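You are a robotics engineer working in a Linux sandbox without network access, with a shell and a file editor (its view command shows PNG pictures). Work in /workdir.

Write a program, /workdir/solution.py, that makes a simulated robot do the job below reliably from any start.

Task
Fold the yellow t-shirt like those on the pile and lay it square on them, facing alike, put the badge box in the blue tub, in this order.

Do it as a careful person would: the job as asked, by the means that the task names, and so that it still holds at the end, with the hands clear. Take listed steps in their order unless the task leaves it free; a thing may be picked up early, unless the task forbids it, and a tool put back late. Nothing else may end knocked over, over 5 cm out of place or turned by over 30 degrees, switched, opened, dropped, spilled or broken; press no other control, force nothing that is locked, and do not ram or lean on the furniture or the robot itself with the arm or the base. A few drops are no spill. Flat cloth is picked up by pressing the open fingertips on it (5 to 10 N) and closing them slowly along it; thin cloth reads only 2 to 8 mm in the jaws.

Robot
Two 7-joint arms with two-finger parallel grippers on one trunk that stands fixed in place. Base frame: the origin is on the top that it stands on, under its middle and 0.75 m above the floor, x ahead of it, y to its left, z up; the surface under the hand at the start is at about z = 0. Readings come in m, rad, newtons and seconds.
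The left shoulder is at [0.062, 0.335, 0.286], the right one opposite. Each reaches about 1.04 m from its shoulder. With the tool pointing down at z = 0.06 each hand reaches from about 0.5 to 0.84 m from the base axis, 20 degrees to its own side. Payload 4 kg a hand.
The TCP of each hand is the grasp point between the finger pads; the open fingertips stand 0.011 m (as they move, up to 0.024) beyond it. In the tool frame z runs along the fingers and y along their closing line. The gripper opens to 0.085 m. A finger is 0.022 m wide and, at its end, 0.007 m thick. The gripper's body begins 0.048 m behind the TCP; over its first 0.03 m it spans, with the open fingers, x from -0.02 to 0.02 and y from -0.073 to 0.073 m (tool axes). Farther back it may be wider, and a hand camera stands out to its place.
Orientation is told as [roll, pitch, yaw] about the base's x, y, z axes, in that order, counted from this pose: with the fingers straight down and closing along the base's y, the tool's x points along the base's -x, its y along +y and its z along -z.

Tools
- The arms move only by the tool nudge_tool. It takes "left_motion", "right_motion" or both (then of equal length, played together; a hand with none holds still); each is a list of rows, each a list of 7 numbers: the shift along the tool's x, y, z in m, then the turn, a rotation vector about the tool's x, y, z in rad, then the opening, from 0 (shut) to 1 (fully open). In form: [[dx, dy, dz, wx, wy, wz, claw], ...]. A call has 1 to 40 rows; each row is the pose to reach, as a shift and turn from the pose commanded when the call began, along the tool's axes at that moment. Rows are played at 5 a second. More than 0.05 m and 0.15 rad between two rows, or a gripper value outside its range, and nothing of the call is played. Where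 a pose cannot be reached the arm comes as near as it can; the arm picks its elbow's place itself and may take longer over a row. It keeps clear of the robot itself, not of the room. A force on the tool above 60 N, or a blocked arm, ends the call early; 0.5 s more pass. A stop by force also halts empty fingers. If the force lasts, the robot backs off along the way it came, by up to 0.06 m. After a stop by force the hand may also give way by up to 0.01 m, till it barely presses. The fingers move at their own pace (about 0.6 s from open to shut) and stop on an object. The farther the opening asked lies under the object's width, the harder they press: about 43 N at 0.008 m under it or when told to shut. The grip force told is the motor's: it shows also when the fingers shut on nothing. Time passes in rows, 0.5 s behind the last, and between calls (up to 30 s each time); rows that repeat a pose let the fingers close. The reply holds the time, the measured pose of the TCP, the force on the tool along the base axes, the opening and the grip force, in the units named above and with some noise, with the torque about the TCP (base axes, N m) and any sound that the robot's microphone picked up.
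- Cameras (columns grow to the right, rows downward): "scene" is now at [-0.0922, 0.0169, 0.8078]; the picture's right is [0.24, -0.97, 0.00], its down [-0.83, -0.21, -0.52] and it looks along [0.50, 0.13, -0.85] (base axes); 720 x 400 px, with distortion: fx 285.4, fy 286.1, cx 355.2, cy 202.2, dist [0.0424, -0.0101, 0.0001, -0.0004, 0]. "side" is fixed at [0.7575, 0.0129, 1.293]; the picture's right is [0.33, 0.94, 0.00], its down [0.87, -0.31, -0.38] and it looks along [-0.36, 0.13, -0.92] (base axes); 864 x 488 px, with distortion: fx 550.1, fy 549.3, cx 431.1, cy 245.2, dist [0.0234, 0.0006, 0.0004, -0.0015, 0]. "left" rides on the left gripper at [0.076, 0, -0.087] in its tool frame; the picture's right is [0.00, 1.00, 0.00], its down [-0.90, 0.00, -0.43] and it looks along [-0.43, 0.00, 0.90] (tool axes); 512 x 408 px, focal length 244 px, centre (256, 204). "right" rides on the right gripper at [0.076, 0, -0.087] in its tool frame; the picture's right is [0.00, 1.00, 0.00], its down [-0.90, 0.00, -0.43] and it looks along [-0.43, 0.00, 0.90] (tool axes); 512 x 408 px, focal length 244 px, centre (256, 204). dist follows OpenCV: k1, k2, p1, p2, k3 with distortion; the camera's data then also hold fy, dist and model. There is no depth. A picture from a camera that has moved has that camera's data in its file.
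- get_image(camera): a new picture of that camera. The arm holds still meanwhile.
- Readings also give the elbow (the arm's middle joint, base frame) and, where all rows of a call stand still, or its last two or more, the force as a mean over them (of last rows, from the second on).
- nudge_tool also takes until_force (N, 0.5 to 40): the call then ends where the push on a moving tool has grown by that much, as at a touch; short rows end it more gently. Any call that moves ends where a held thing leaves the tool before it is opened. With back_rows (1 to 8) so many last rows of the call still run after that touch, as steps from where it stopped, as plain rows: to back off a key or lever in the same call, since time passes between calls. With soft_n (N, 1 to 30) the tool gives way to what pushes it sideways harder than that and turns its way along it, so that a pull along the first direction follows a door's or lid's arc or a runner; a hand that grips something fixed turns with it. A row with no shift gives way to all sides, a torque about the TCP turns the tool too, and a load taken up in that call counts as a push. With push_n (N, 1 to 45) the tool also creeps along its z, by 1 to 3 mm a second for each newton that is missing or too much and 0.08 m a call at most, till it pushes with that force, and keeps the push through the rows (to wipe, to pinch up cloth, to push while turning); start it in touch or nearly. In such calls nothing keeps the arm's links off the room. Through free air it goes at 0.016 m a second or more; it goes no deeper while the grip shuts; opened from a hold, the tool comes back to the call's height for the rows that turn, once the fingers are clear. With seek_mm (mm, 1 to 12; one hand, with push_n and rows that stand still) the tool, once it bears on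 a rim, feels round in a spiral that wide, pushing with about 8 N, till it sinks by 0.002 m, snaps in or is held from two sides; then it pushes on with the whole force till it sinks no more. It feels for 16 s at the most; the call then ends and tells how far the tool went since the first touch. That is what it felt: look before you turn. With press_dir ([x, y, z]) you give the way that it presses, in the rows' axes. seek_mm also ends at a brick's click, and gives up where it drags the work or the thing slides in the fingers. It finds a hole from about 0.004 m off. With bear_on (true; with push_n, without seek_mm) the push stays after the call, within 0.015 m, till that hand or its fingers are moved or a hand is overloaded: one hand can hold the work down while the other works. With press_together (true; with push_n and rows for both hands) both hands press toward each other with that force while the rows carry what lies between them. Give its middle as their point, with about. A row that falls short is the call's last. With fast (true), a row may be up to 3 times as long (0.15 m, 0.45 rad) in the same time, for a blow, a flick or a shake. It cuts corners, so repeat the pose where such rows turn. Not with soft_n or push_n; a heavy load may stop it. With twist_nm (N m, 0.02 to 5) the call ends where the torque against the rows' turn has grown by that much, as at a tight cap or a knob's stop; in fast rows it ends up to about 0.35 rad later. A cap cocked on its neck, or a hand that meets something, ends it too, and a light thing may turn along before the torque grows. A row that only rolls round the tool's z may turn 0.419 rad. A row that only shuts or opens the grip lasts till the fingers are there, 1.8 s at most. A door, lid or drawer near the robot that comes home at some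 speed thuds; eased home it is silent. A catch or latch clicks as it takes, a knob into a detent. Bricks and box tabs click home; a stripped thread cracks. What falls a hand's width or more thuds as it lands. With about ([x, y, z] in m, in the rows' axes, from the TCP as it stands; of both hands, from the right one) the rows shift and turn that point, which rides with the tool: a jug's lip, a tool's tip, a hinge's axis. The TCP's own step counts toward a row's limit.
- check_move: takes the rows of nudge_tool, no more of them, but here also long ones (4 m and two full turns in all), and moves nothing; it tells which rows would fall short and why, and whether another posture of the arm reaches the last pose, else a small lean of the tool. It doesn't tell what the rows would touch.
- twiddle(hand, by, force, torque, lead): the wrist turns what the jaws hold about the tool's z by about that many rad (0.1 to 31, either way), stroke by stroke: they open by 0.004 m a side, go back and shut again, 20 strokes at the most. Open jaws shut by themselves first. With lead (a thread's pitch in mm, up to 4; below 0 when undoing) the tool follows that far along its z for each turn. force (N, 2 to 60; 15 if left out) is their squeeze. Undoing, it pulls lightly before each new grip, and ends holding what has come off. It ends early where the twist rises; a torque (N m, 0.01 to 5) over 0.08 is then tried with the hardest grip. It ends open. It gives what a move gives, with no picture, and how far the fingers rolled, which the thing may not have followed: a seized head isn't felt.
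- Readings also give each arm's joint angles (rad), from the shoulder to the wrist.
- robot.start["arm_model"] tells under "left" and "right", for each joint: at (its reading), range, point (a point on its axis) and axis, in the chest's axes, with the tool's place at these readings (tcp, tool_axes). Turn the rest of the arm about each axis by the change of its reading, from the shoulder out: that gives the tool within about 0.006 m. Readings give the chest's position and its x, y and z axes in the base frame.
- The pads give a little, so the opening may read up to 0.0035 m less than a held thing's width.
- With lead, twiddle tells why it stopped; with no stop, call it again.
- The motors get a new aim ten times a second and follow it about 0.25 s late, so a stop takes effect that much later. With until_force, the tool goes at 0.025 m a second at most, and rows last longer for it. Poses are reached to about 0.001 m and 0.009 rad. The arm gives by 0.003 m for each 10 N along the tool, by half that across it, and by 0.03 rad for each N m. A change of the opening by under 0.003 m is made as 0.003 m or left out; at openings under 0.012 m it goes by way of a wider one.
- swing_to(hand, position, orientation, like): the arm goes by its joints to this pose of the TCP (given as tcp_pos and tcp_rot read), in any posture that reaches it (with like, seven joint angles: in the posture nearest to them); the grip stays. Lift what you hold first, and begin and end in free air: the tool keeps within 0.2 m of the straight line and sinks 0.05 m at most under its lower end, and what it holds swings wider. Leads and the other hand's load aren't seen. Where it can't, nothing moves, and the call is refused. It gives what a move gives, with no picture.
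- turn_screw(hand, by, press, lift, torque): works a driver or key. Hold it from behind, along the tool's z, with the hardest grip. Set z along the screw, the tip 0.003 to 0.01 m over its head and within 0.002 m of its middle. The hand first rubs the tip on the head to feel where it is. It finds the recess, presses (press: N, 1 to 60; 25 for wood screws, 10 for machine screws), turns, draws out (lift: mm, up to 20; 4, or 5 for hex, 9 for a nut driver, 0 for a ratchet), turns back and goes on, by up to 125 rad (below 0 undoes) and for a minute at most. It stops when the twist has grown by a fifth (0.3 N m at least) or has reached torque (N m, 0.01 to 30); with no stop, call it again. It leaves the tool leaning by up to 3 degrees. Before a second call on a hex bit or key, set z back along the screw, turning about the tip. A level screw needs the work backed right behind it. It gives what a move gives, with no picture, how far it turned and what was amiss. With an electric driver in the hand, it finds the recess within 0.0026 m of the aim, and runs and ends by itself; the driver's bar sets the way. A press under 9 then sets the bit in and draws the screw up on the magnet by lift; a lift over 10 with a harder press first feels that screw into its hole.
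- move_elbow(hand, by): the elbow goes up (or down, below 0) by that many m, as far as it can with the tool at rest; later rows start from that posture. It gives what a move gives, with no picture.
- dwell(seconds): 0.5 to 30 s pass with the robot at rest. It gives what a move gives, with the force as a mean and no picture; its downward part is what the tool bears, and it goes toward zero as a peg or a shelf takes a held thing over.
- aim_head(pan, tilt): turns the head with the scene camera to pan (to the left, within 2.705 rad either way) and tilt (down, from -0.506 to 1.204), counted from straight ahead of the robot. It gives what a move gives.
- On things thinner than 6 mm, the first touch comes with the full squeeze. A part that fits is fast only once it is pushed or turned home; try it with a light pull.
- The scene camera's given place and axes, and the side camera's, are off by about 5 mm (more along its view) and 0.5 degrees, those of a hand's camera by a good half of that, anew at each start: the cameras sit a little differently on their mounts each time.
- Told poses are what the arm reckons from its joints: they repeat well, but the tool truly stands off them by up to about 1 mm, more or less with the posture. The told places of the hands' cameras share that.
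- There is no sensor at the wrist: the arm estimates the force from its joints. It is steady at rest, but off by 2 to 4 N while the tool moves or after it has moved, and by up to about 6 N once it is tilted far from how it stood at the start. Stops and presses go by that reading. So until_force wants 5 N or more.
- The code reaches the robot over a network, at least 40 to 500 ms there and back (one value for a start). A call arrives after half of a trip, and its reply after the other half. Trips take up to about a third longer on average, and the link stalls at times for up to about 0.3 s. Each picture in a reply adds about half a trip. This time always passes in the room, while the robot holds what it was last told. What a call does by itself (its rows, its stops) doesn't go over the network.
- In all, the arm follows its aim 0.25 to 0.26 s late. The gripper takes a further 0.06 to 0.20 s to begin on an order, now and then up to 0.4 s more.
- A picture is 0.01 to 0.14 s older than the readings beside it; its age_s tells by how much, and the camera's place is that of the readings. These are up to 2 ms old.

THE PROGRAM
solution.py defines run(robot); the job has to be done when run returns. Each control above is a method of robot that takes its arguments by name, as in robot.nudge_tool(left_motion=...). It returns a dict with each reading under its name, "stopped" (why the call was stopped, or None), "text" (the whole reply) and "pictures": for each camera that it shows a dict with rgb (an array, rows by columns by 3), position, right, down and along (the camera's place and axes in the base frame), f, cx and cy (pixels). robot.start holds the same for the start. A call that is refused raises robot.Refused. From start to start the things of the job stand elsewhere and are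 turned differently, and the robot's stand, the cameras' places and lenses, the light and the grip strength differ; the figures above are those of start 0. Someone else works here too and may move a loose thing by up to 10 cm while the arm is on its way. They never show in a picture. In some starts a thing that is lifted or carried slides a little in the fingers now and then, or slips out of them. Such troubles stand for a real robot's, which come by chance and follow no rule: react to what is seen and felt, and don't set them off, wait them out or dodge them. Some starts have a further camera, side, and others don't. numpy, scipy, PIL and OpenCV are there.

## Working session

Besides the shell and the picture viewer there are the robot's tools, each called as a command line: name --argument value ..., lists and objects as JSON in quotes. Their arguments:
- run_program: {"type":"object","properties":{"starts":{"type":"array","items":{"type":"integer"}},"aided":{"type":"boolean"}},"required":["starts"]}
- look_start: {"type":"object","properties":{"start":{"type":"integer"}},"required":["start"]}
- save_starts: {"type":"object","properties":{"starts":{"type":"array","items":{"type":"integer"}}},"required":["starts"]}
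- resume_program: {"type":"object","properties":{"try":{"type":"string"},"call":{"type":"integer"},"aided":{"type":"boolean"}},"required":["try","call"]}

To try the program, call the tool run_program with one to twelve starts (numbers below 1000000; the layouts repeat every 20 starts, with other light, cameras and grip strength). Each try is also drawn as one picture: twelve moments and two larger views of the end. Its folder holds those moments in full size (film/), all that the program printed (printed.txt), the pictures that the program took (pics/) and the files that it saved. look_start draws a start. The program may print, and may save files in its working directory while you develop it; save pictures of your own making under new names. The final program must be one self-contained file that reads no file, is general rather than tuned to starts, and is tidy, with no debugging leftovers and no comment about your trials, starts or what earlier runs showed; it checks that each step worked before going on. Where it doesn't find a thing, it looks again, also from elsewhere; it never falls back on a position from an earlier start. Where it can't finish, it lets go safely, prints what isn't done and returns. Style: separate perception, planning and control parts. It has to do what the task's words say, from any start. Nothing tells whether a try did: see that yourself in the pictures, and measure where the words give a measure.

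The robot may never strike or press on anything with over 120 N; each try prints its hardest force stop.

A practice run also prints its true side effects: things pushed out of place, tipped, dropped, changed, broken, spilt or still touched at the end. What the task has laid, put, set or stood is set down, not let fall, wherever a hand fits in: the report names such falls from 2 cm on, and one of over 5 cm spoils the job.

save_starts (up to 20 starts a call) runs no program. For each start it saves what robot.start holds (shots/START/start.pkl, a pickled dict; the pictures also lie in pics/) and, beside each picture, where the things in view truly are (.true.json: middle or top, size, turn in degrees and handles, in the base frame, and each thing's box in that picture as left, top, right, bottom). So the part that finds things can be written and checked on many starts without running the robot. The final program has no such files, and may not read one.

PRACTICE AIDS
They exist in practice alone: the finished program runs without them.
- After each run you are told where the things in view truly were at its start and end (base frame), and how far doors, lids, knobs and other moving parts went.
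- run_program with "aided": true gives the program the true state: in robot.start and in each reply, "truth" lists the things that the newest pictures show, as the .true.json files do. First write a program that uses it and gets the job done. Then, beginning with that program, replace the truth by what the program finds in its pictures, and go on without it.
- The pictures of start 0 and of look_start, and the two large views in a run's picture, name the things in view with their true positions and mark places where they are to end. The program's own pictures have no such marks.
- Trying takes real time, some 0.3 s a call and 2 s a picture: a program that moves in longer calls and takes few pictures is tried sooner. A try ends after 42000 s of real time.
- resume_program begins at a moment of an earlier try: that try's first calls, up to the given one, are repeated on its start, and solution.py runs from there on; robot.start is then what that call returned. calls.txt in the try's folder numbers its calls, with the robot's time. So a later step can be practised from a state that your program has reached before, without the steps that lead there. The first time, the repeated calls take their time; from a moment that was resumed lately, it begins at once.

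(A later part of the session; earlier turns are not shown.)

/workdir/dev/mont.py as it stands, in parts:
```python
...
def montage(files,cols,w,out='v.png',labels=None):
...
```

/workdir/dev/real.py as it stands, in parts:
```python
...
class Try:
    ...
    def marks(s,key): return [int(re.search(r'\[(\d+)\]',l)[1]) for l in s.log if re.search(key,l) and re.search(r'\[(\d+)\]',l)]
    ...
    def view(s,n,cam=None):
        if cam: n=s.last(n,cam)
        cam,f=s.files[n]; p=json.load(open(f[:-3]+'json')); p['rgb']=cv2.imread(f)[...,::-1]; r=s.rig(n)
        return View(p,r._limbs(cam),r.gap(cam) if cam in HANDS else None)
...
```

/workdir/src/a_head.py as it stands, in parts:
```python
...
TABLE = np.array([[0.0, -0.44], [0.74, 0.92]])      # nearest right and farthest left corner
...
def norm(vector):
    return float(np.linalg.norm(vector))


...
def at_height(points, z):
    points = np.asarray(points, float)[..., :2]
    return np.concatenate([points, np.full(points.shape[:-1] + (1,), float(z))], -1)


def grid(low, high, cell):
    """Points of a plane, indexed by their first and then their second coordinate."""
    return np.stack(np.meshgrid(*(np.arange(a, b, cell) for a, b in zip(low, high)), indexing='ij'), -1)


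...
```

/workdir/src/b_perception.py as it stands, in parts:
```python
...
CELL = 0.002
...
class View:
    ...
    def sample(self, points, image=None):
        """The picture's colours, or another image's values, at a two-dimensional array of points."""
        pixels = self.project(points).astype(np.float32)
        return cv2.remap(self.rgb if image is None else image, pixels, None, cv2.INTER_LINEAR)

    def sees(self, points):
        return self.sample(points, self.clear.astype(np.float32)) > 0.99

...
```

View /workdir/sim/v.png

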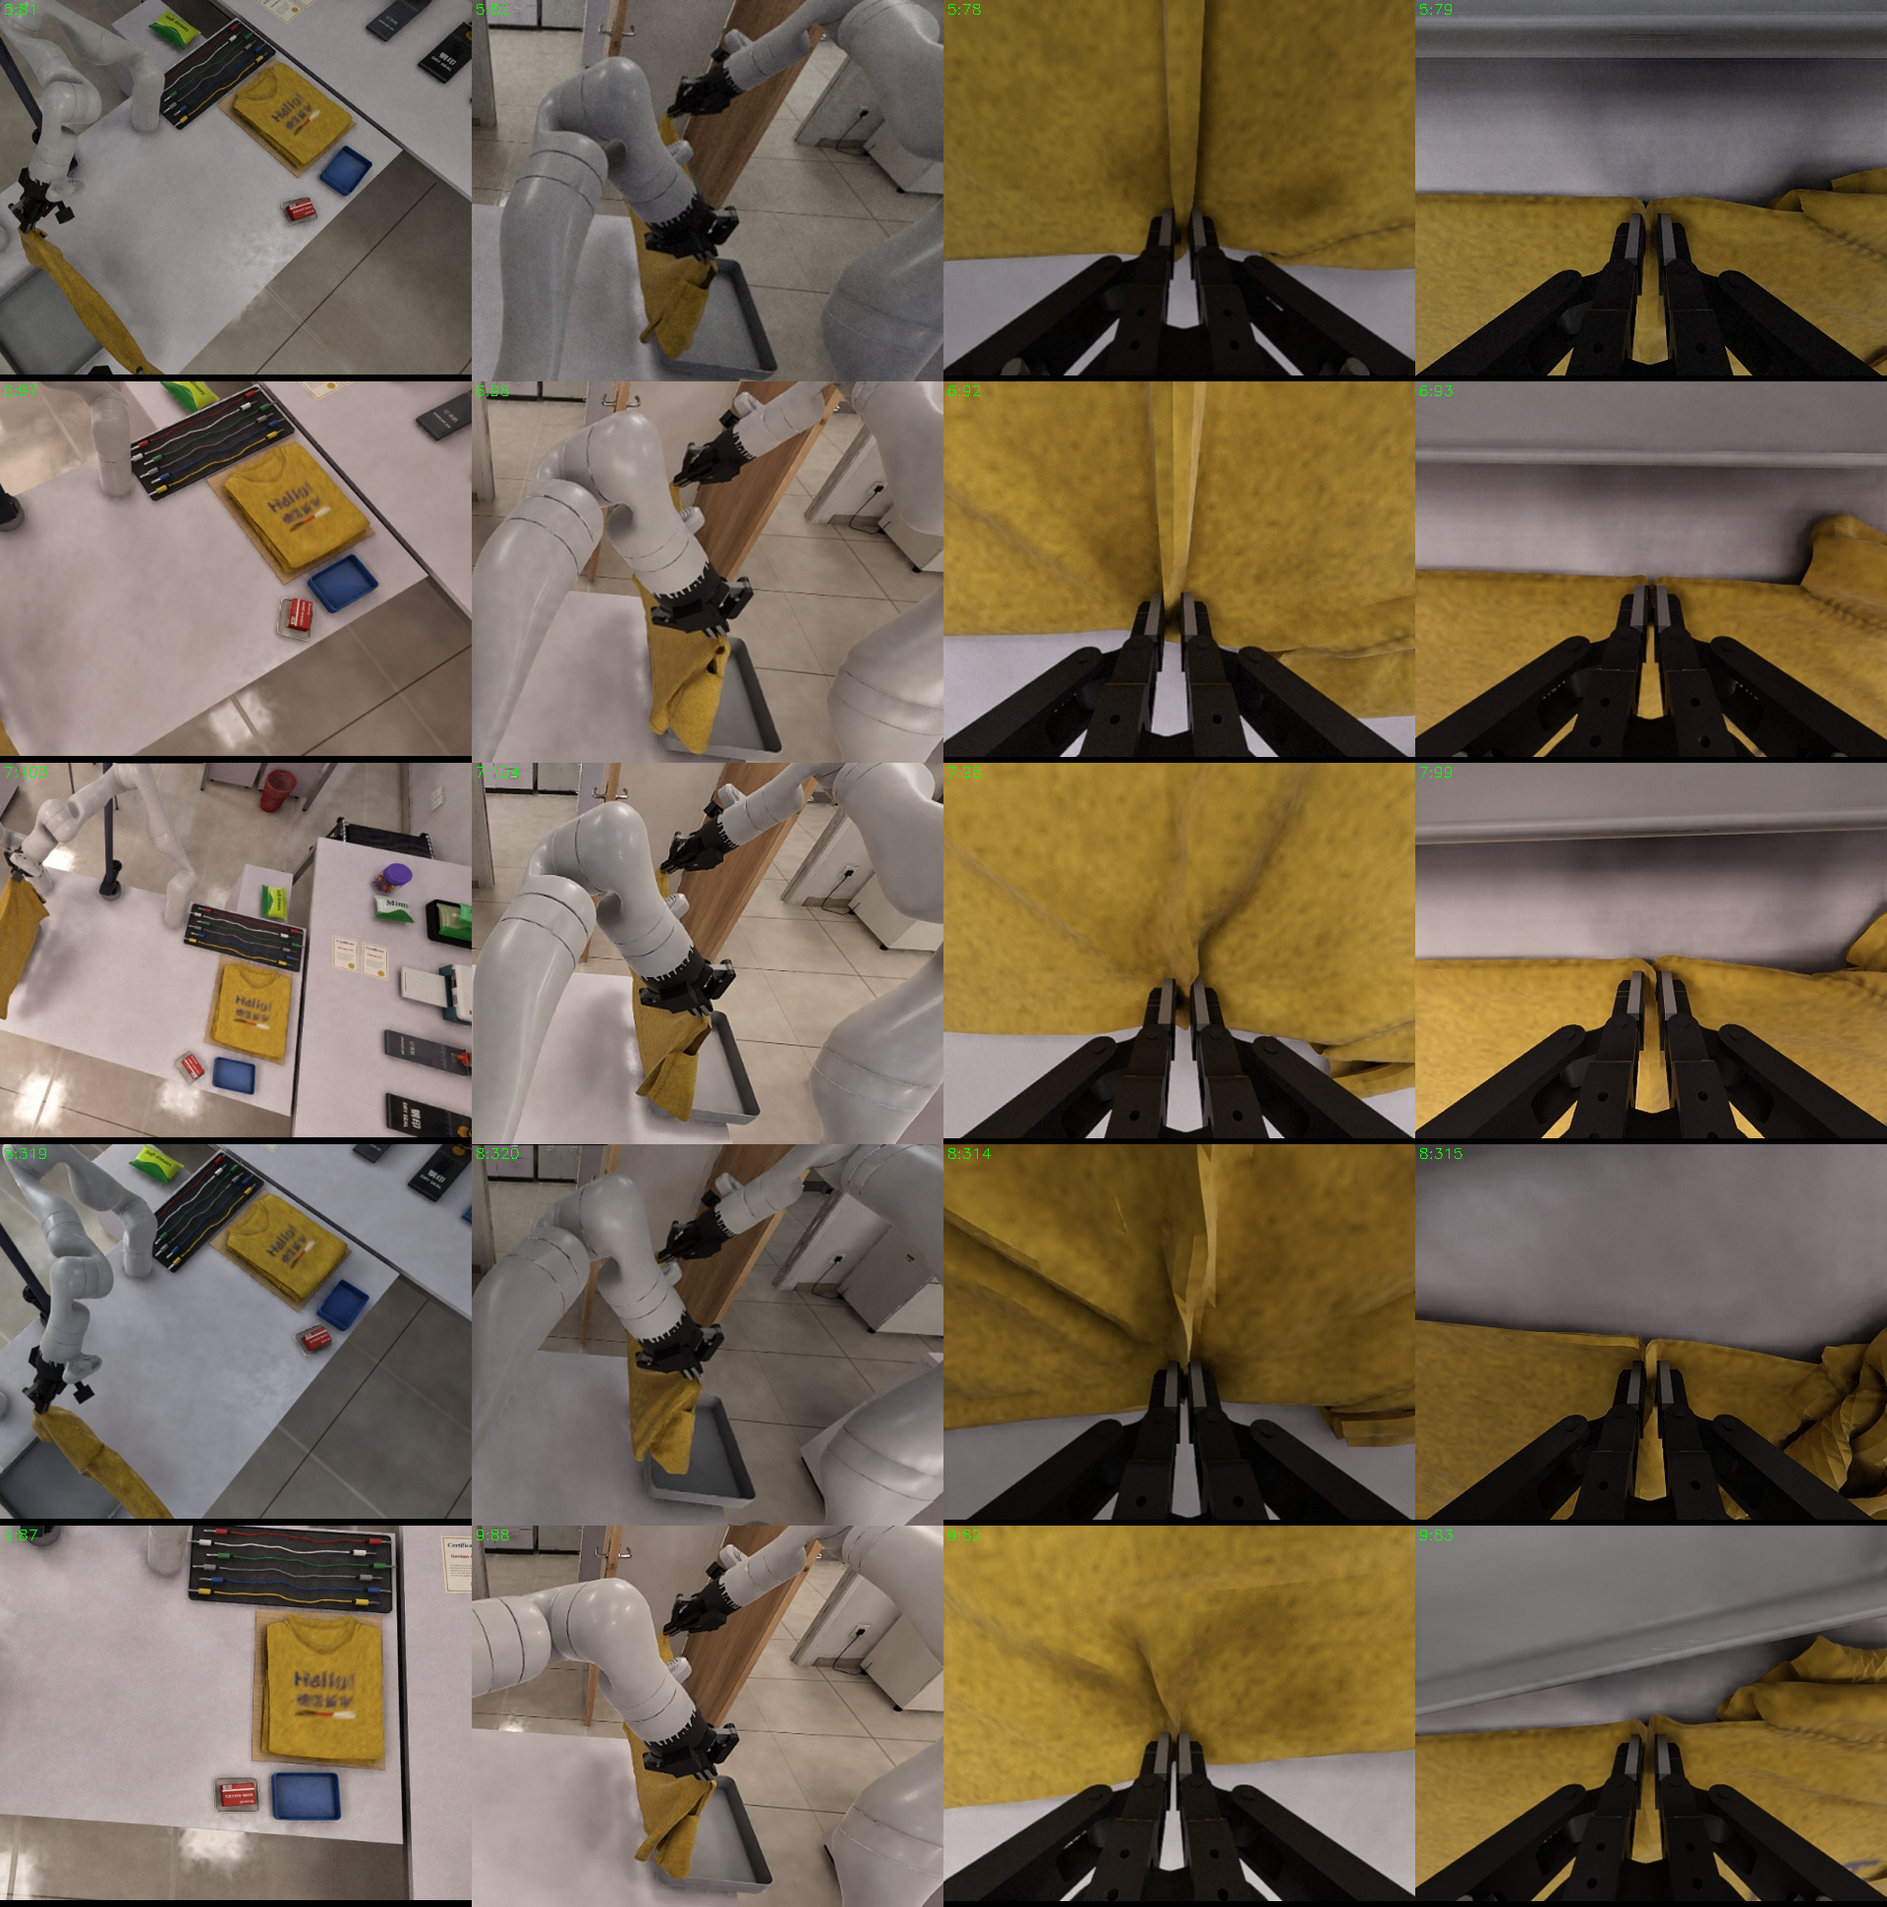

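```bash
cd /workdir; python3 dev/an1.py 014 5,6,7,8,9; grep -E "^[<>]|find_neck|find_print|PRINT|STOP|PUT" runs/014_start8/log.txt | grep -v "hanging_tip\|find_tip\|^>" | cut -c1-200 | sed -n 10,120p
```

```text
== 5 place [ 0.464 -0.154] -4.8
  halved: corners  [[0.25, 0.133], [-0.211, 0.045], [-0.268, 0.159], [0.266, 0.179]] neck [-0.001  0.012]
   101 w 0.07 0.07 g 0.8 1.3 
   102 w 0.0077 0.0077 g 16.9 18.2 [0.149 0.361] [0.146 0.137] 
   105 w 0.0063 0.0066 g 14.9 16.5 
   108 w 0.0063 0.0066 g 13.8 16.8 
   112 w 0.0413 0.042 g 0.0 0.0 
   106 [[0.103, 0.147, 0.491], [0.058, 0.07, 0.221], [0.051, 0.139, 0.099], [0.093, 0.177, 0.408], [0.066, 0.043, 0.438]] hands [0.062 0.368 0.57 ] [0.075 0.144 0.568]
   111 [[0.035, 0.129, 0.057], [-0.038, 0.071, 0.048], [0.059, 0.138, 0.046], [-0.044, 0.16, 0.069], [-0.016, 0.037, 0.047]] hands [0.108 0.362 0.064] [0.108 0.136 0.066]
   113 [[0.033, 0.129, 0.058], [-0.038, 0.071, 0.049], [0.059, 0.138, 0.046], [-0.045, 0.16, 0.068], [-0.016, 0.037, 0.047]] hands [0.171 0.363 0.153] [0.171 0.136 0.154]
== 6 place [ 0.447 -0.142] -4.5
  halved: corners  [[0.25, 0.108], [-0.221, 0.033], [-0.241, 0.149], [0.292, 0.168]] neck [0.002 0.009]
   117 w 0.0703 0.0703 g 0.1 1.0 
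   118 w 0.0073 0.0084 g 10.0 10.0 [0.151 0.365] [0.15  0.121] 
   121 w 0.0067 0.0073 g 8.2 6.9 
   124 w 0.0067 0.0073 g 8.3 7.3 
   128 w 0.0417 0.0423 g 0.1 0.0 
   122 [[0.075, 0.114, 0.481], [0.077, 0.071, 0.217], [0.052, 0.143, 0.103], [0.081, 0.166, 0.404], [0.039, 0.036, 0.444]] hands [0.042 0.368 0.576] [0.07  0.128 0.572]
   127 [[0.027, 0.089, 0.055], [-0.036, 0.072, 0.048], [0.05, 0.142, 0.046], [-0.045, 0.151, 0.056], [-0.006, 0.014, 0.047]] hands [0.11  0.367 0.067] [0.111 0.121 0.068]
   129 [[0.025, 0.09, 0.054], [-0.036, 0.072, 0.048], [0.05, 0.142, 0.046], [-0.045, 0.151, 0.056], [-0.006, 0.014, 0.047]] hands [0.174 0.367 0.157] [0.175 0.121 0.157]
== 7 place [ 0.469 -0.16 ] -1.3
  halved: corners  [[0.237, 0.131], [-0.231, 0.107], [-0.254, 0.147], [0.269, 0.157]] neck [-0.002  0.011]
   123 w 0.0711 0.0707 g 1.6 1.6 
   124 w 0.0071 0.0082 g 8.3 11.5 [0.15  0.379] [0.149 0.154] 
   127 w 0.0044 0.0075 g 24.6 10.9 
   130 w 0.0041 0.0071 g 24.7 9.9 
   134 w 0.0391 0.0425 g 0.1 0.1 
   128 [[0.079, 0.152, 0.499], [0.073, 0.117, 0.208], [0.058, 0.154, 0.099], [0.112, 0.211, 0.418], [0.114, 0.092, 0.415]] hands [0.065 0.384 0.575] [0.078 0.158 0.573]
   133 [[0.047, 0.131, 0.061], [-0.023, 0.12, 0.052], [0.053, 0.144, 0.046], [-0.024, 0.195, 0.071], [-0.032, 0.107, 0.052]] hands [0.113 0.38  0.065] [0.115 0.153 0.066]
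   135 [[0.045, 0.131, 0.06], [-0.023, 0.12, 0.052], [0.052, 0.144, 0.046], [-0.025, 0.196, 0.071], [-0.033, 0.107, 0.052]] hands [0.175 0.379 0.154] [0.177 0.152 0.155]
== 8 place [ 0.493 -0.178] 1.9
  halved: corners  [[0.221, 0.131], [-0.221, 0.154], [-0.228, 0.165], [0.215, 0.14]] neck [-0.014  0.03 ]
   339 w 0.0705 0.0705 g 0.2 0.6 
   340 w 0.008 0.0072 g 6.6 22.7 [0.151 0.371] [0.152 0.159] 
   343 w 0.0072 0.0068 g 5.0 21.4 
   346 w 0.0072 0.0068 g 4.7 21.4 
   350 w 0.042 0.0416 g 0.0 0.0 
   344 [[0.059, 0.132, 0.53], [0.056, 0.125, 0.202], [0.016, 0.174, 0.087], [0.082, 0.179, 0.423], [0.077, 0.077, 0.416]] hands [0.048 0.376 0.579] [0.06  0.163 0.574]
   349 [[0.084, 0.117, 0.051], [-0.025, 0.125, 0.06], [0.015, 0.165, 0.046], [-0.027, 0.16, 0.063], [-0.034, 0.11, 0.059]] hands [0.116 0.369 0.064] [0.114 0.157 0.065]
   351 [[0.083, 0.116, 0.051], [-0.026, 0.125, 0.061], [0.015, 0.165, 0.046], [-0.028, 0.16, 0.063], [-0.035, 0.11, 0.059]] hands [0.179 0.367 0.154] [0.177 0.157 0.155]
== 9 place [ 0.516 -0.158] 6.1
  halved: corners  [[0.186, 0.062], [-0.242, 0.143], [-0.275, 0.139], [0.236, 0.181]] neck [-0.001  0.013]
   107 w 0.0707 0.0711 g 0.8 1.3 
   108 w 0.0068 0.0088 g 14.0 12.0 [0.146 0.339] [0.149 0.095] 
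   111 w 0.0065 0.0075 g 12.0 8.7 
   114 w 0.0051 0.0075 g 31.8 8.9 
   118 w 0.0401 0.0428 g 0.0 0.1 
   112 [[0.072, 0.075, 0.543], [0.119, 0.146, 0.191], [0.042, 0.148, 0.108], [0.09, 0.163, 0.404], [0.072, 0.024, 0.459]] hands [0.06  0.348 0.578] [0.077 0.101 0.574]
   117 [[0.089, 0.062, 0.058], [0.051, 0.152, 0.055], [0.044, 0.148, 0.046], [-0.053, 0.143, 0.06], [-0.001, 0.015, 0.047]] hands [0.111 0.341 0.066] [0.114 0.094 0.066]
   119 [[0.087, 0.062, 0.058], [0.051, 0.152, 0.055], [0.044, 0.148, 0.046], [-0.054, 0.143, 0.06], [-0.001, 0.014, 0.047]] hands [0.174 0.341 0.157] [0.176 0.095 0.157]
< [32] t=56.3 find_tray B([0.663 0.52 ] 66 [0.105 0.085 0.009])
< [32] t=56.3 slide_tray None
< [34] t=58.0 find_basket B([ 0.393 -0.123] 2 [0.31 0.24 0.06])
< [39] t=71.4 find_basket B([ 0.39  -0.366] 0 [0.31 0.24 0.06])
< [39] t=71.4 slide_basket None
  find_print 0.7220 None area 0.038
  find_neck 0.0053 None area 0.038
< [46] t=86.7 pick_up right
< [47] t=91.5 hang_up None
< [54] t=102.5 take_tip None
< [56] t=111.1 hand_over None
< [61] t=120.4 take_tip None
< [62] t=125.3 take_corners None
< [64] t=131.5 lay_doubled None
  find_print 0.0858 P([ 0.378 -0.19 ] 20) area 0.222
  find_print 0.1859 P([ 0.388 -0.194] 23) area 0.168
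< [71] t=139.6 look_closely (,P([ 0.388 -0.194] 23))
< [71] t=139.6 fold_misfits [-0.099  0.1  ]
< [71] t=139.6 is_halved False
< [74] t=151.4 pinch None
< [76] t=151.4 pick_up_by_collar right
< [78] t=161.8 hang_up None
< [83] t=168.3 take_tip None
< [85] t=176.2 hand_over None
< [96] t=191.1 take_tip None
< [97] t=196.2 take_corners None
< [99] t=202.5 lay_doubled None
  find_print 0.6530 None area 0.144
  find_neck 0.0069 None area 0.144
< [110] t=225.2 pinch None
< [112] t=225.2 pick_up left
< [113] t=231.8 hang_up None
< [120] t=239.6 take_tip None
< [122] t=248.4 hand_over None
< [127] t=254.1 take_tip None
< [128] t=259.5 take_corners None
< [130] t=265.9 lay_doubled None
PRINT Trying again: the robot refused a move (it found no way there; nothing moved).
PRINT Trying again: the robot refused a move (it found no way there; nothing moved).
  find_print 0.2856 P([ 0.43  -0.098] 40) area 0.170
  find_print 0.3495 P([ 0.433 -0.103] 40) area 0.154
< [141] t=300.9 look_closely (,P([ 0.433 -0.103] 40))
< [141] t=300.9 fold_misfits [-0.099  0.1  ]
< [141] t=300.9 is_halved False
< [144] t=313.6 pinch None
< [146] t=313.6 pick_up_by_collar right
< [148] t=323.5 hang_up None
< [153] t=329.5 take_tip None
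< [155] t=337.3 hand_over None
< [160] t=342.7 take_tip None
< [161] t=347.3 take_corners None
< [163] t=353.7 lay_doubled None
  find_print 0.5751 None area 0.213
  find_neck 0.0060 None area 0.213
< [174] t=380.3 pinch None
< [176] t=380.3 pick_up left
< [177] t=387.2 hang_up None
< [182] t=393.6 take_tip None
< [184] t=402.6 hand_over None
< [189] t=407.7 take_tip None
< [190] t=412.0 take_corners None
< [193] t=418.3 lay_doubled TROUBLE the hands did not get to their place with the shirt
PRINT Trying again: the hands did not get to their place with the shirt.
PUT DOWN
  find_print 0.7098 None area 0.075
  find_neck 0.0057 None area 0.075
< [212] t=470.0 pinch None
< [214] t=470.0 pick_up right
< [215] t=475.6 hang_up None
< [222] t=487.8 take_tip None
< [224] t=495.9 hand_over None
< [229] t=502.0 take_tip None
< [230] t=507.3 take_corners None
< [232] t=513.5 lay_doubled None
  find_print 0.4641 P([0.465 0.452] 138) area 0.187
  find_print 0.4509 P([0.415 0.474] 150) area 0.162
< [241] t=529.3 look_closely (,P([0.415 0.474] 150))
< [241] t=529.3 fold_misfits [ 0.1   -0.099]
< [241] t=529.3 is_halved False
< [244] t=539.2 pinch None
< [246] t=539.2 pick_up_by_collar right
< [247] t=543.8 hang_up TROUBLE an arm did not get to its place
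< [247] t=543.8 lay_doubled TROUBLE an arm did not get to its place
PRINT Trying again: an arm did not get to its place.
PUT DOWN
  find_print 0.6981 None area 0.040
  find_neck 0.0142 None area 0.040
< [262] t=576.2 pick_up right
< [263] t=580.6 hang_up None
< [268] t=585.5 take_tip None
< [270] t=594.0 hand_over None
< [287] t=611.9 take_tip None
< [288] t=616.9 take_corners None
< [290] t=624.6 lay_doubled None
  find_print 0.6015 None area 0.168
  find_neck 0.0024 P([ 0.413 -0.135] 37) area 0.168
< [297] t=636.5 shoulder_spots ([0.486 0.032],[ 0.251 -0.155])
< [299] t=651.3 pinch None
< [304] t=657.8 shows_print False
< [306] t=665.5 spread 0.000
< [311] t=669.1 find_hem P([0.012 0.15 ] -103)
< [311] t=669.1 seam_spots ([ 0.333 -0.117],[0.412 0.231])
< [313] t=682.6 pinch None
   [317] nudge_tool 10 {'until_force': 5} t=686.8 dt=1.8 real=20 19:02 STOP stopped in row 5 (left hand): the force on the tool changed by as much as was asked; the commanded pose now lies on the row'
< [317] t=686.8 tauten None
< [322] t=699.5 fold_in_half None
  find_print 0.0897 P([ 0.489 -0.166] 1) area 0.164
  find_print 0.0893 P([ 0.493 -0.178] 2) area 0.168
< [331] t=716.8 look_closely (,P([ 0.493 -0.178] 2))
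< [331] t=716.8 fold_misfits [0.023 0.013]
< [331] t=716.8 is_halved True
```

```bash
cd /workdir; cat dev/an5.py; python3 - <<'E'
import sys; sys.path.insert(0,'/workdir/dev')
from real import *
ims=[];labs=[]
def mosaic(views):
    P=at_height(grid(*TABLE,CELL),.004); col=np.zeros(P.shape,np.float32); co=np.full(P.shape[:2],np.inf)
    for v in views:
        d=np.linalg.norm(P-v.position,axis=-1)*(1 if v.on_hand else 10); b=v.sees(P)&(d<co); col[b]=v.sample(P)[b]; co[b]=d[b]
    return np.ascontiguousarray(np.uint8(np.clip(col*1.4,0,255))[...,::-1])
T=Try('014',8)
for n0 in T.marks(r'> .*next_step'):
    n=min(k for k,(c,f) in T.files.items() if k>n0 and c=='scene')
    ims.append(np.ascontiguousarray(mosaic([T.view(n,c) for c in('left','right','scene')])[::-1,::-1][:,130:680])); labs.append(str(n))
mont.montage(ims,4,450,labels=labs)
E
```

```text
import sys; sys.path.insert(0,'/workdir/dev')
from real import *
ims=[];labs=[]
run=sys.argv[1]
for lane in map(int,sys.argv[2].split(',')):
    T=Try(run,lane)
    for n0 in T.marks(r'> .*lay_on_pile'):
        pile=T.pile(n0); cp=collar_place(pile)
        for cam in ('side','scene'):
            n=min(k for k,(c,f) in T.files.items() if k>n0 and c==cam); v=T.view(n); im=cv2.imread(T.files[n][1])
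            box=np.array([[*cp.world((u,w)),z] for u in(-.02,.2) for w in (-0.02,.38) for z in (.08,.6)]); p=v.project(box); c=(p.min(0)+p.max(0))/2; r=np.ptp(p,axis=0).max()/2
            k=220/r; M=np.array([[k,0,220-k*c[0]],[0,k,220-k*c[1]]]); im=cv2.warpAffine(im,M,(440,440),flags=cv2.INTER_CUBIC); im=np.uint8(np.clip((im/255.)**1.2*380,0,255))
            t=T.truth(n)
            for i,q in enumerate(t['own_corners']+[t['neck']]):
                x,y=M@np.r_[v.project(np.array(q)),1]; cv2.putText(im,'0123N'[i],(int(x)-4,int(y)+4),0,.5,(255,0,0),2)
            ims.append(im); labs.append(f'{lane}:{n}')
mont.montage(ims,4,440,labels=labs)
```

View /workdir/sim/v.png

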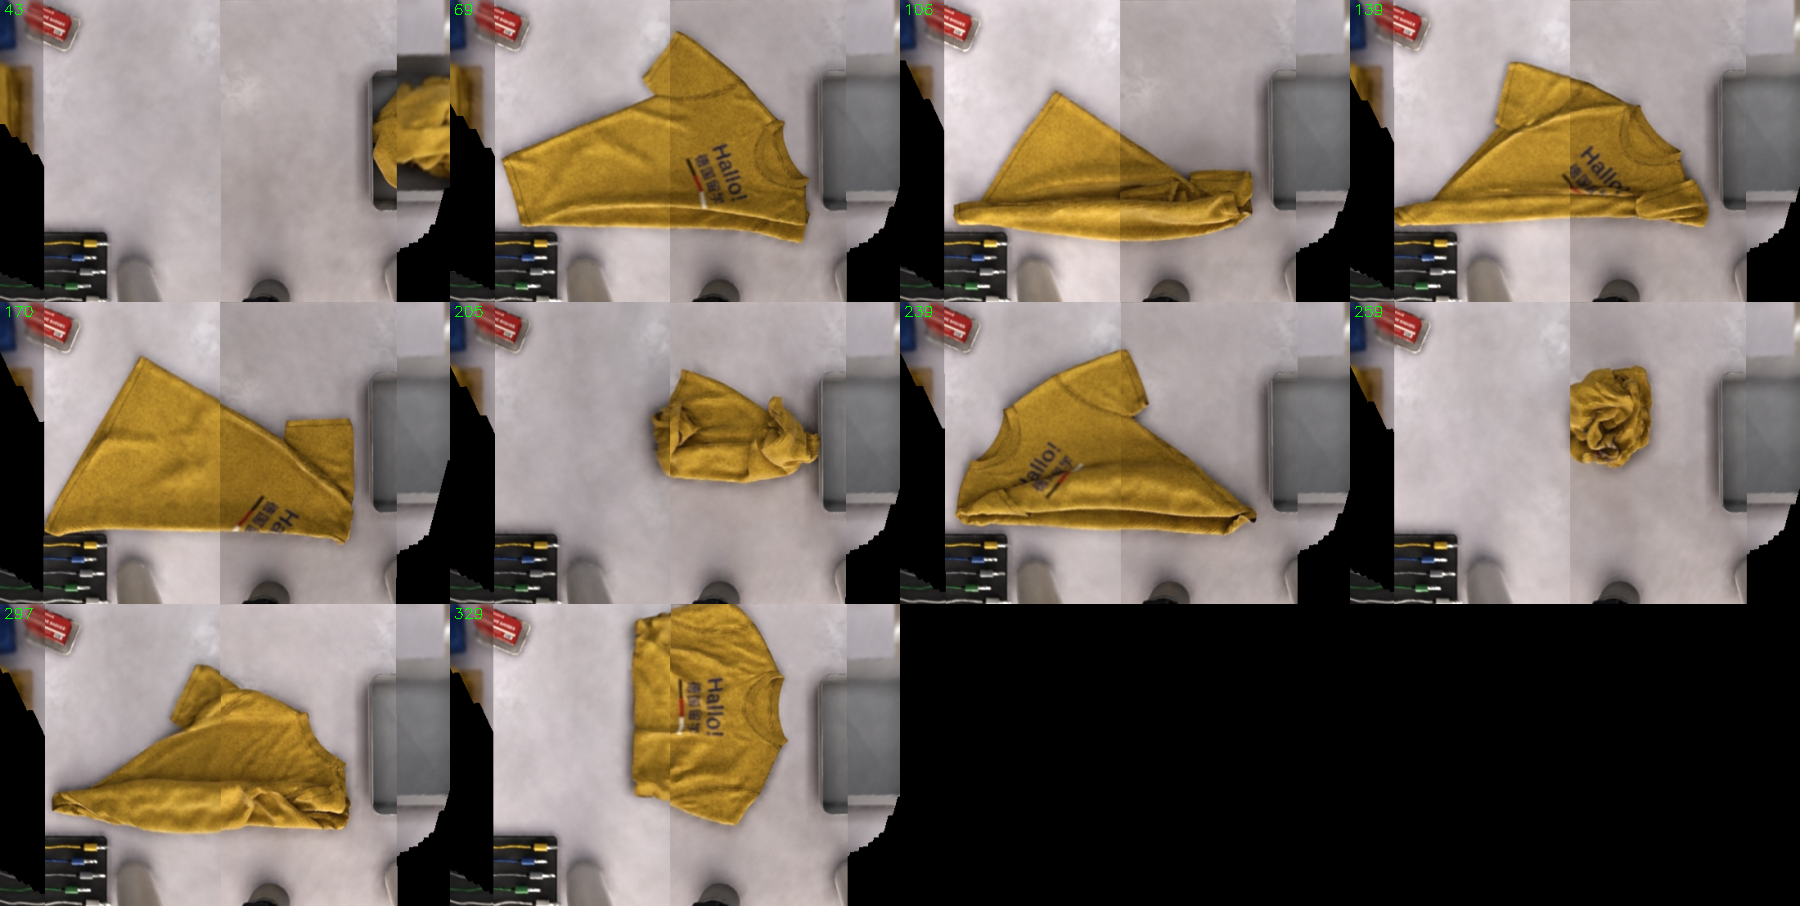

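```bash
cd /workdir; grep -v STATE runs/014_start8/log.txt | sed -n '/\[190\] nudge/,/\[204\]/p;/\[242\] nudge/,/\[251\]/p' | cut -c1-330;  for l in 5 6 7 9; do echo == $l; grep -E "^<" runs/014_start$l/log.txt | grep -E "take_|hand_over|pick_up|lay_doubled|slide_tray|slide_basket|survey" | cut -c1-80 | tr '\n' ';'; echo; done; grep -h "fold_misfits" runs/012_*/log.txt runs/013_*/log.txt | awk 'NR%1==0' | cut -c1-70 | uniq | head -50
```

```text
   [190] nudge_tool 16 {'fast': True} t=412.0 dt=4.3 real=68 18:19 
        l [0.688 0.512 0.564] F[ 0.6 -2.1 -4.3] w=0.0036 g=26.0 q[ 0.1  0.6  1.3  0.6 -1.   1.6 -1. ]
        r [ 0.686 -0.209  0.57 ] F[-0.5  2.9  0.5] w=0.0051 g=18.8 q[ 3.  -0.5  2.2  0.6  0.6  1.5 -1.9]
< [190] t=412.0 take_corners None
   [191] nudge_tool 15 {'fast': True} t=416.3 dt=4.3 real=67 18:20 
        l [0.217 0.52  0.036] F[ 2.2 -1.3  0.9] w=0.0036 g=26.0 q[-0.2  0.7  0.9  2.4 -0.9  0.7  0.3]
        r [ 0.234 -0.202  0.05 ] F[ 0.   0.5 -0.7] w=0.0055 g=18.8 q[ 3.1 -0.7  2.2  2.4  0.8  0.8 -3.1]
        TEXT right hand out of reach, approached as far as the arm can: row 15 (row 15: joint 1, 7 at its end (1 is at the shoulder); short by 0.018 m and 0.052 rad)
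   [192] nudge_tool 1  t=417.3 dt=1.0 real=16 18:21 
        l [0.218 0.519 0.038] F[ 1.9 -2.7 -1.1] w=0.0036 g=26.5 q[-0.2  0.7  0.9  2.4 -0.9  0.7  0.3]
        r [ 0.233 -0.203  0.049] F[ 0.   0.6 -1.2] w=0.0055 g=18.5 q[ 3.1 -0.7  2.2  2.4  0.8  0.7 -3.1]
        TEXT right hand out of reach, approached as far as the arm can: row 1 (row 1: joint 1, 7 at its end (1 is at the shoulder); short by 0.017 m and 0.035 rad)
   [193] nudge_tool 1  t=418.3 dt=1.0 real=16 18:21 
        l [0.218 0.52  0.04 ] F[ 0.1 -2.  -1.6] w=0.0036 g=25.8 q[-0.2  0.7  0.9  2.4 -0.9  0.7  0.3]
        r [ 0.233 -0.203  0.048] F[ 0.5  1.  -0.8] w=0.0055 g=18.4 q[ 3.1 -0.7  2.2  2.4  0.8  0.7 -3.1]
        TEXT right hand out of reach, approached as far as the arm can: row 1 (row 1: joint 1, 7 at its end (1 is at the shoulder); short by 0.016 m and 0.035 rad)
< [193] t=418.3 lay_doubled TROUBLE the hands did not get to their place with the shirt
PRINT Trying again: the hands did not get to their place with the shirt.
PUT DOWN
   [194] get_image  {'camera': 'scene'} t=418.3 dt=0.0 real=5 18:21 
   [195] get_image  {'camera': 'side'} t=418.3 dt=0.0 real=8 18:21 
   [196] nudge_tool 13 {'fast': True} t=424.4 dt=6.1 real=97 18:23 
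        l [0.449 0.1   0.073] F[ 3.6  0.6 -0.2] w=0.0036 g=26.0 q[ 1.   0.7  0.7  1.8 -0.6  0.8  0.6]
        r [ 0.449 -0.14   0.073] F[ 0.9 -0.2  0.6] w=0.0051 g=18.9 q[ 2.8 -1.3  1.6  1.9  1.3  1.4 -1.1]
   [197] nudge_tool 5  t=426.7 dt=2.3 real=37 18:23 
        l [0.449 0.1   0.184] F[ 2.  -0.6  0.5] w=0.0384 g=0.1 q[ 1.1  0.6  0.8  1.7 -0.5  1.1  0.4]
        r [ 0.45  -0.14   0.183] F[-0.9 -0.4 -2. ] w=0.0405 g=0.1 q[ 2.8 -1.1  1.4  1.8  1.1  1.6 -1. ]
> [197] t=426.7 next_step
   [198] nudge_tool 8 {'fast': True} t=429.4 dt=2.7 real=38 18:24 
        l [0.427 0.34  0.444] F[ 2.  -1.  -0.5] w=0.0851 g=0.0 q[ 1.   0.4  1.6  1.3 -0.4  1.8 -1.1]
        r [ 0.43  -0.099  0.444] F[ 0.1 -0.4 -0.1] w=0.0851 g=0.1 q[ 3.  -0.5  1.9  1.1  0.5  1.9 -2.5]
   [199] swing_to   t=434.4 dt=5.0 real=4 18:24 
        l [0.43  0.34  0.444] F[ 3.3 -1.7 -2.2] w=0.0851 g=0.0 q[ 0.   0.1  0.   1.3 -0.   1.7  0. ]
   [200] nudge_tool 6 {'fast': True} t=436.5 dt=2.1 real=2 18:24 
        l [0.43  0.339 0.444] F[ 1.1 -1.4 -0.6] w=0.0851 g=0.0 q[ 0.8  0.2  1.1  1.3 -0.2  1.7 -1.3]
   [201] swing_to   t=444.7 dt=8.2 real=7 18:24 
        r [ 0.43  -0.1    0.444] F[ 0.  -0.6  0.1] w=0.0851 g=0.2 q[ 0.6  0.3  0.   1.  -0.   1.8  0. ]
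   [202] nudge_tool 8 {'fast': True} t=447.6 dt=2.9 real=3 18:24 
        r [ 0.43  -0.1    0.444] F[-0.3 -0.4  0. ] w=0.0851 g=0.2 q[ 0.9  0.3  0.5  1.1 -0.2  1.8 -2. ]
   [203] get_image  {'camera': 'left'} t=447.6 dt=0.0 real=1 18:24 
   [204] get_image  {'camera': 'right'} t=447.6 dt=0.0 real=1 18:24 
   [242] nudge_tool 1 {'fast': True} t=531.2 dt=1.9 real=1 18:38 
        l [0.419 0.62  0.424] F[ 2.3 -1.2 -1.6] w=0.0851 g=0.1 q[-0.2  0.5  1.   1.  -0.4  1.8  0.3]
> [242] pinch
   [243] nudge_tool 16 {'fast': True} t=536.2 dt=5.0 real=9 18:38 
        r [0.315 0.475 0.028] F[0.2 0.  0.3] w=0.0452 g=0.1 q[ 1.1  1.5 -1.3  0.4  1.4  1.1  2.8]
   [244] nudge_tool 5 {'push_n': 8.0} t=539.2 dt=3.0 real=35 18:39 
        r [0.318 0.48  0.029] F[ 1.4 -0.3  8.2] w=0.0036 g=26.2 q[ 1.1  1.5 -1.2  0.4  1.4  1.1  2.8]
< [244] t=539.2 pinch None
   [245] get_image  {'camera': 'left'} t=539.2 dt=0.0 real=4 18:39 
   [246] get_image  {'camera': 'right'} t=539.2 dt=0.0 real=6 18:39 
< [246] t=539.2 pick_up_by_collar right
> [246] hang_up
   [247] nudge_tool 28 {'fast': True} t=543.8 dt=4.6 real=46 18:40 
        r [0.317 0.474 0.375] F[ 0.4 -1.2 -0.7] w=0.0032 g=25.6 q[ 1.2  0.8 -0.3  0.9  0.3  0.6  1. ]
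        TEXT right hand out of reach, approached as far as the arm can: row 10 (row 10: the arm would meet the other arm; short by 0.008 m and 0.035 rad)
< [247] t=543.8 hang_up TROUBLE an arm did not get to its place
< [247] t=543.8 lay_doubled TROUBLE an arm did not get to its place
PRINT Trying again: an arm did not get to its place.
PUT DOWN
   [248] get_image  {'camera': 'scene'} t=543.8 dt=0.0 real=3 18:40 
   [249] get_image  {'camera': 'side'} t=543.8 dt=0.0 real=4 18:40 
   [250] nudge_tool 3  t=545.9 dt=2.1 real=13 18:40 
        l [0.419 0.62  0.424] F[ 2.1 -1.6 -1. ] w=0.0851 g=0.1 q[-0.2  0.5  1.   1.  -0.4  1.8  0.3]
   [251] nudge_tool 3 {'fast': True} t=548.0 dt=2.1 real=19 18:40 
== 5
< [20] t=32.8 survey None;< [27] t=46.8 slide_basket None;< [34] t=58.6 pick_up right;< [42] t=67.7 take_tip None;< [44] t=76.1 hand_over None;< [53] t=82.9 take_tip None;< [54] t=87.8 take_corners None;< [56] t=93.9 lay_doubled None;
== 6
< [20] t=36.4 survey None;< [32] t=53.3 slide_tray None;< [39] t=67.4 slide_basket None;< [46] t=80.3 pick_up right;< [54] t=90.5 take_tip None;< [56] t=98.0 hand_over None;< [65] t=106.5 take_tip None;< [66] t=111.9 take_corners None;< [68] t=117.8 lay_doubled None;
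== 7
< [20] t=40.3 survey None;< [32] t=60.8 slide_tray None;< [39] t=76.2 slide_basket None;< [46] t=90.8 pick_up right;< [54] t=104.0 take_tip None;< [56] t=112.7 hand_over None;< [73] t=131.2 take_tip None;< [74] t=136.6 take_corners None;< [76] t=143.3 lay_doubled None;
== 9
< [20] t=36.5 survey None;< [27] t=50.9 slide_basket None;< [34] t=68.2 pick_up right;< [40] t=76.9 take_tip None;< [42] t=85.5 hand_over None;< [57] t=102.8 take_tip None;< [58] t=108.7 take_corners None;< [60] t=114.9 lay_doubled None;
< [91] t=180.5 fold_misfits [-0.016 -0.012]
< [98] t=197.4 fold_misfits [-0.017 -0.014]
< [95] t=164.3 fold_misfits [-0.015 -0.011]
< [102] t=179.9 fold_misfits [-0.015 -0.011]
< [89] t=185.9 fold_misfits [-0.021 -0.009]
< [96] t=203.1 fold_misfits [-0.022 -0.01 ]
< [91] t=183.5 fold_misfits [-0.02  -0.004]
< [98] t=200.5 fold_misfits [-0.02  -0.004]
< [97] t=170.7 fold_misfits [-0.011 -0.008]
< [104] t=187.8 fold_misfits [-0.01  -0.007]
< [107] t=218.2 fold_misfits [0.006 0.016]
< [114] t=234.3 fold_misfits [0.007 0.017]
< [93] t=182.9 fold_misfits [0.015 0.013]
< [100] t=201.8 fold_misfits [0.013 0.012]
< [191] t=405.0 fold_misfits [0.012 0.01 ]
< [198] t=424.2 fold_misfits [0.014 0.011]
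< [101] t=196.8 fold_misfits [0.004 0.011]
< [108] t=212.7 fold_misfits [0.003 0.01 ]
< [198] t=374.2 fold_misfits [0.004 0.1  ]
< [261] t=512.5 fold_misfits [0.004 0.019]
< [268] t=528.1 fold_misfits [0.003 0.019]
< [97] t=189.7 fold_misfits [0.002 0.01 ]
< [104] t=208.7 fold_misfits [0.001 0.01 ]
< [191] t=416.0 fold_misfits [0.003 0.007]
< [198] t=433.7 fold_misfits [0.001 0.005]
< [111] t=254.2 fold_misfits [0.013 0.003]
< [118] t=273.9 fold_misfits [0.014 0.003]
< [205] t=477.2 fold_misfits [0.01  0.014]
< [212] t=495.3 fold_misfits [0.011 0.014]
```

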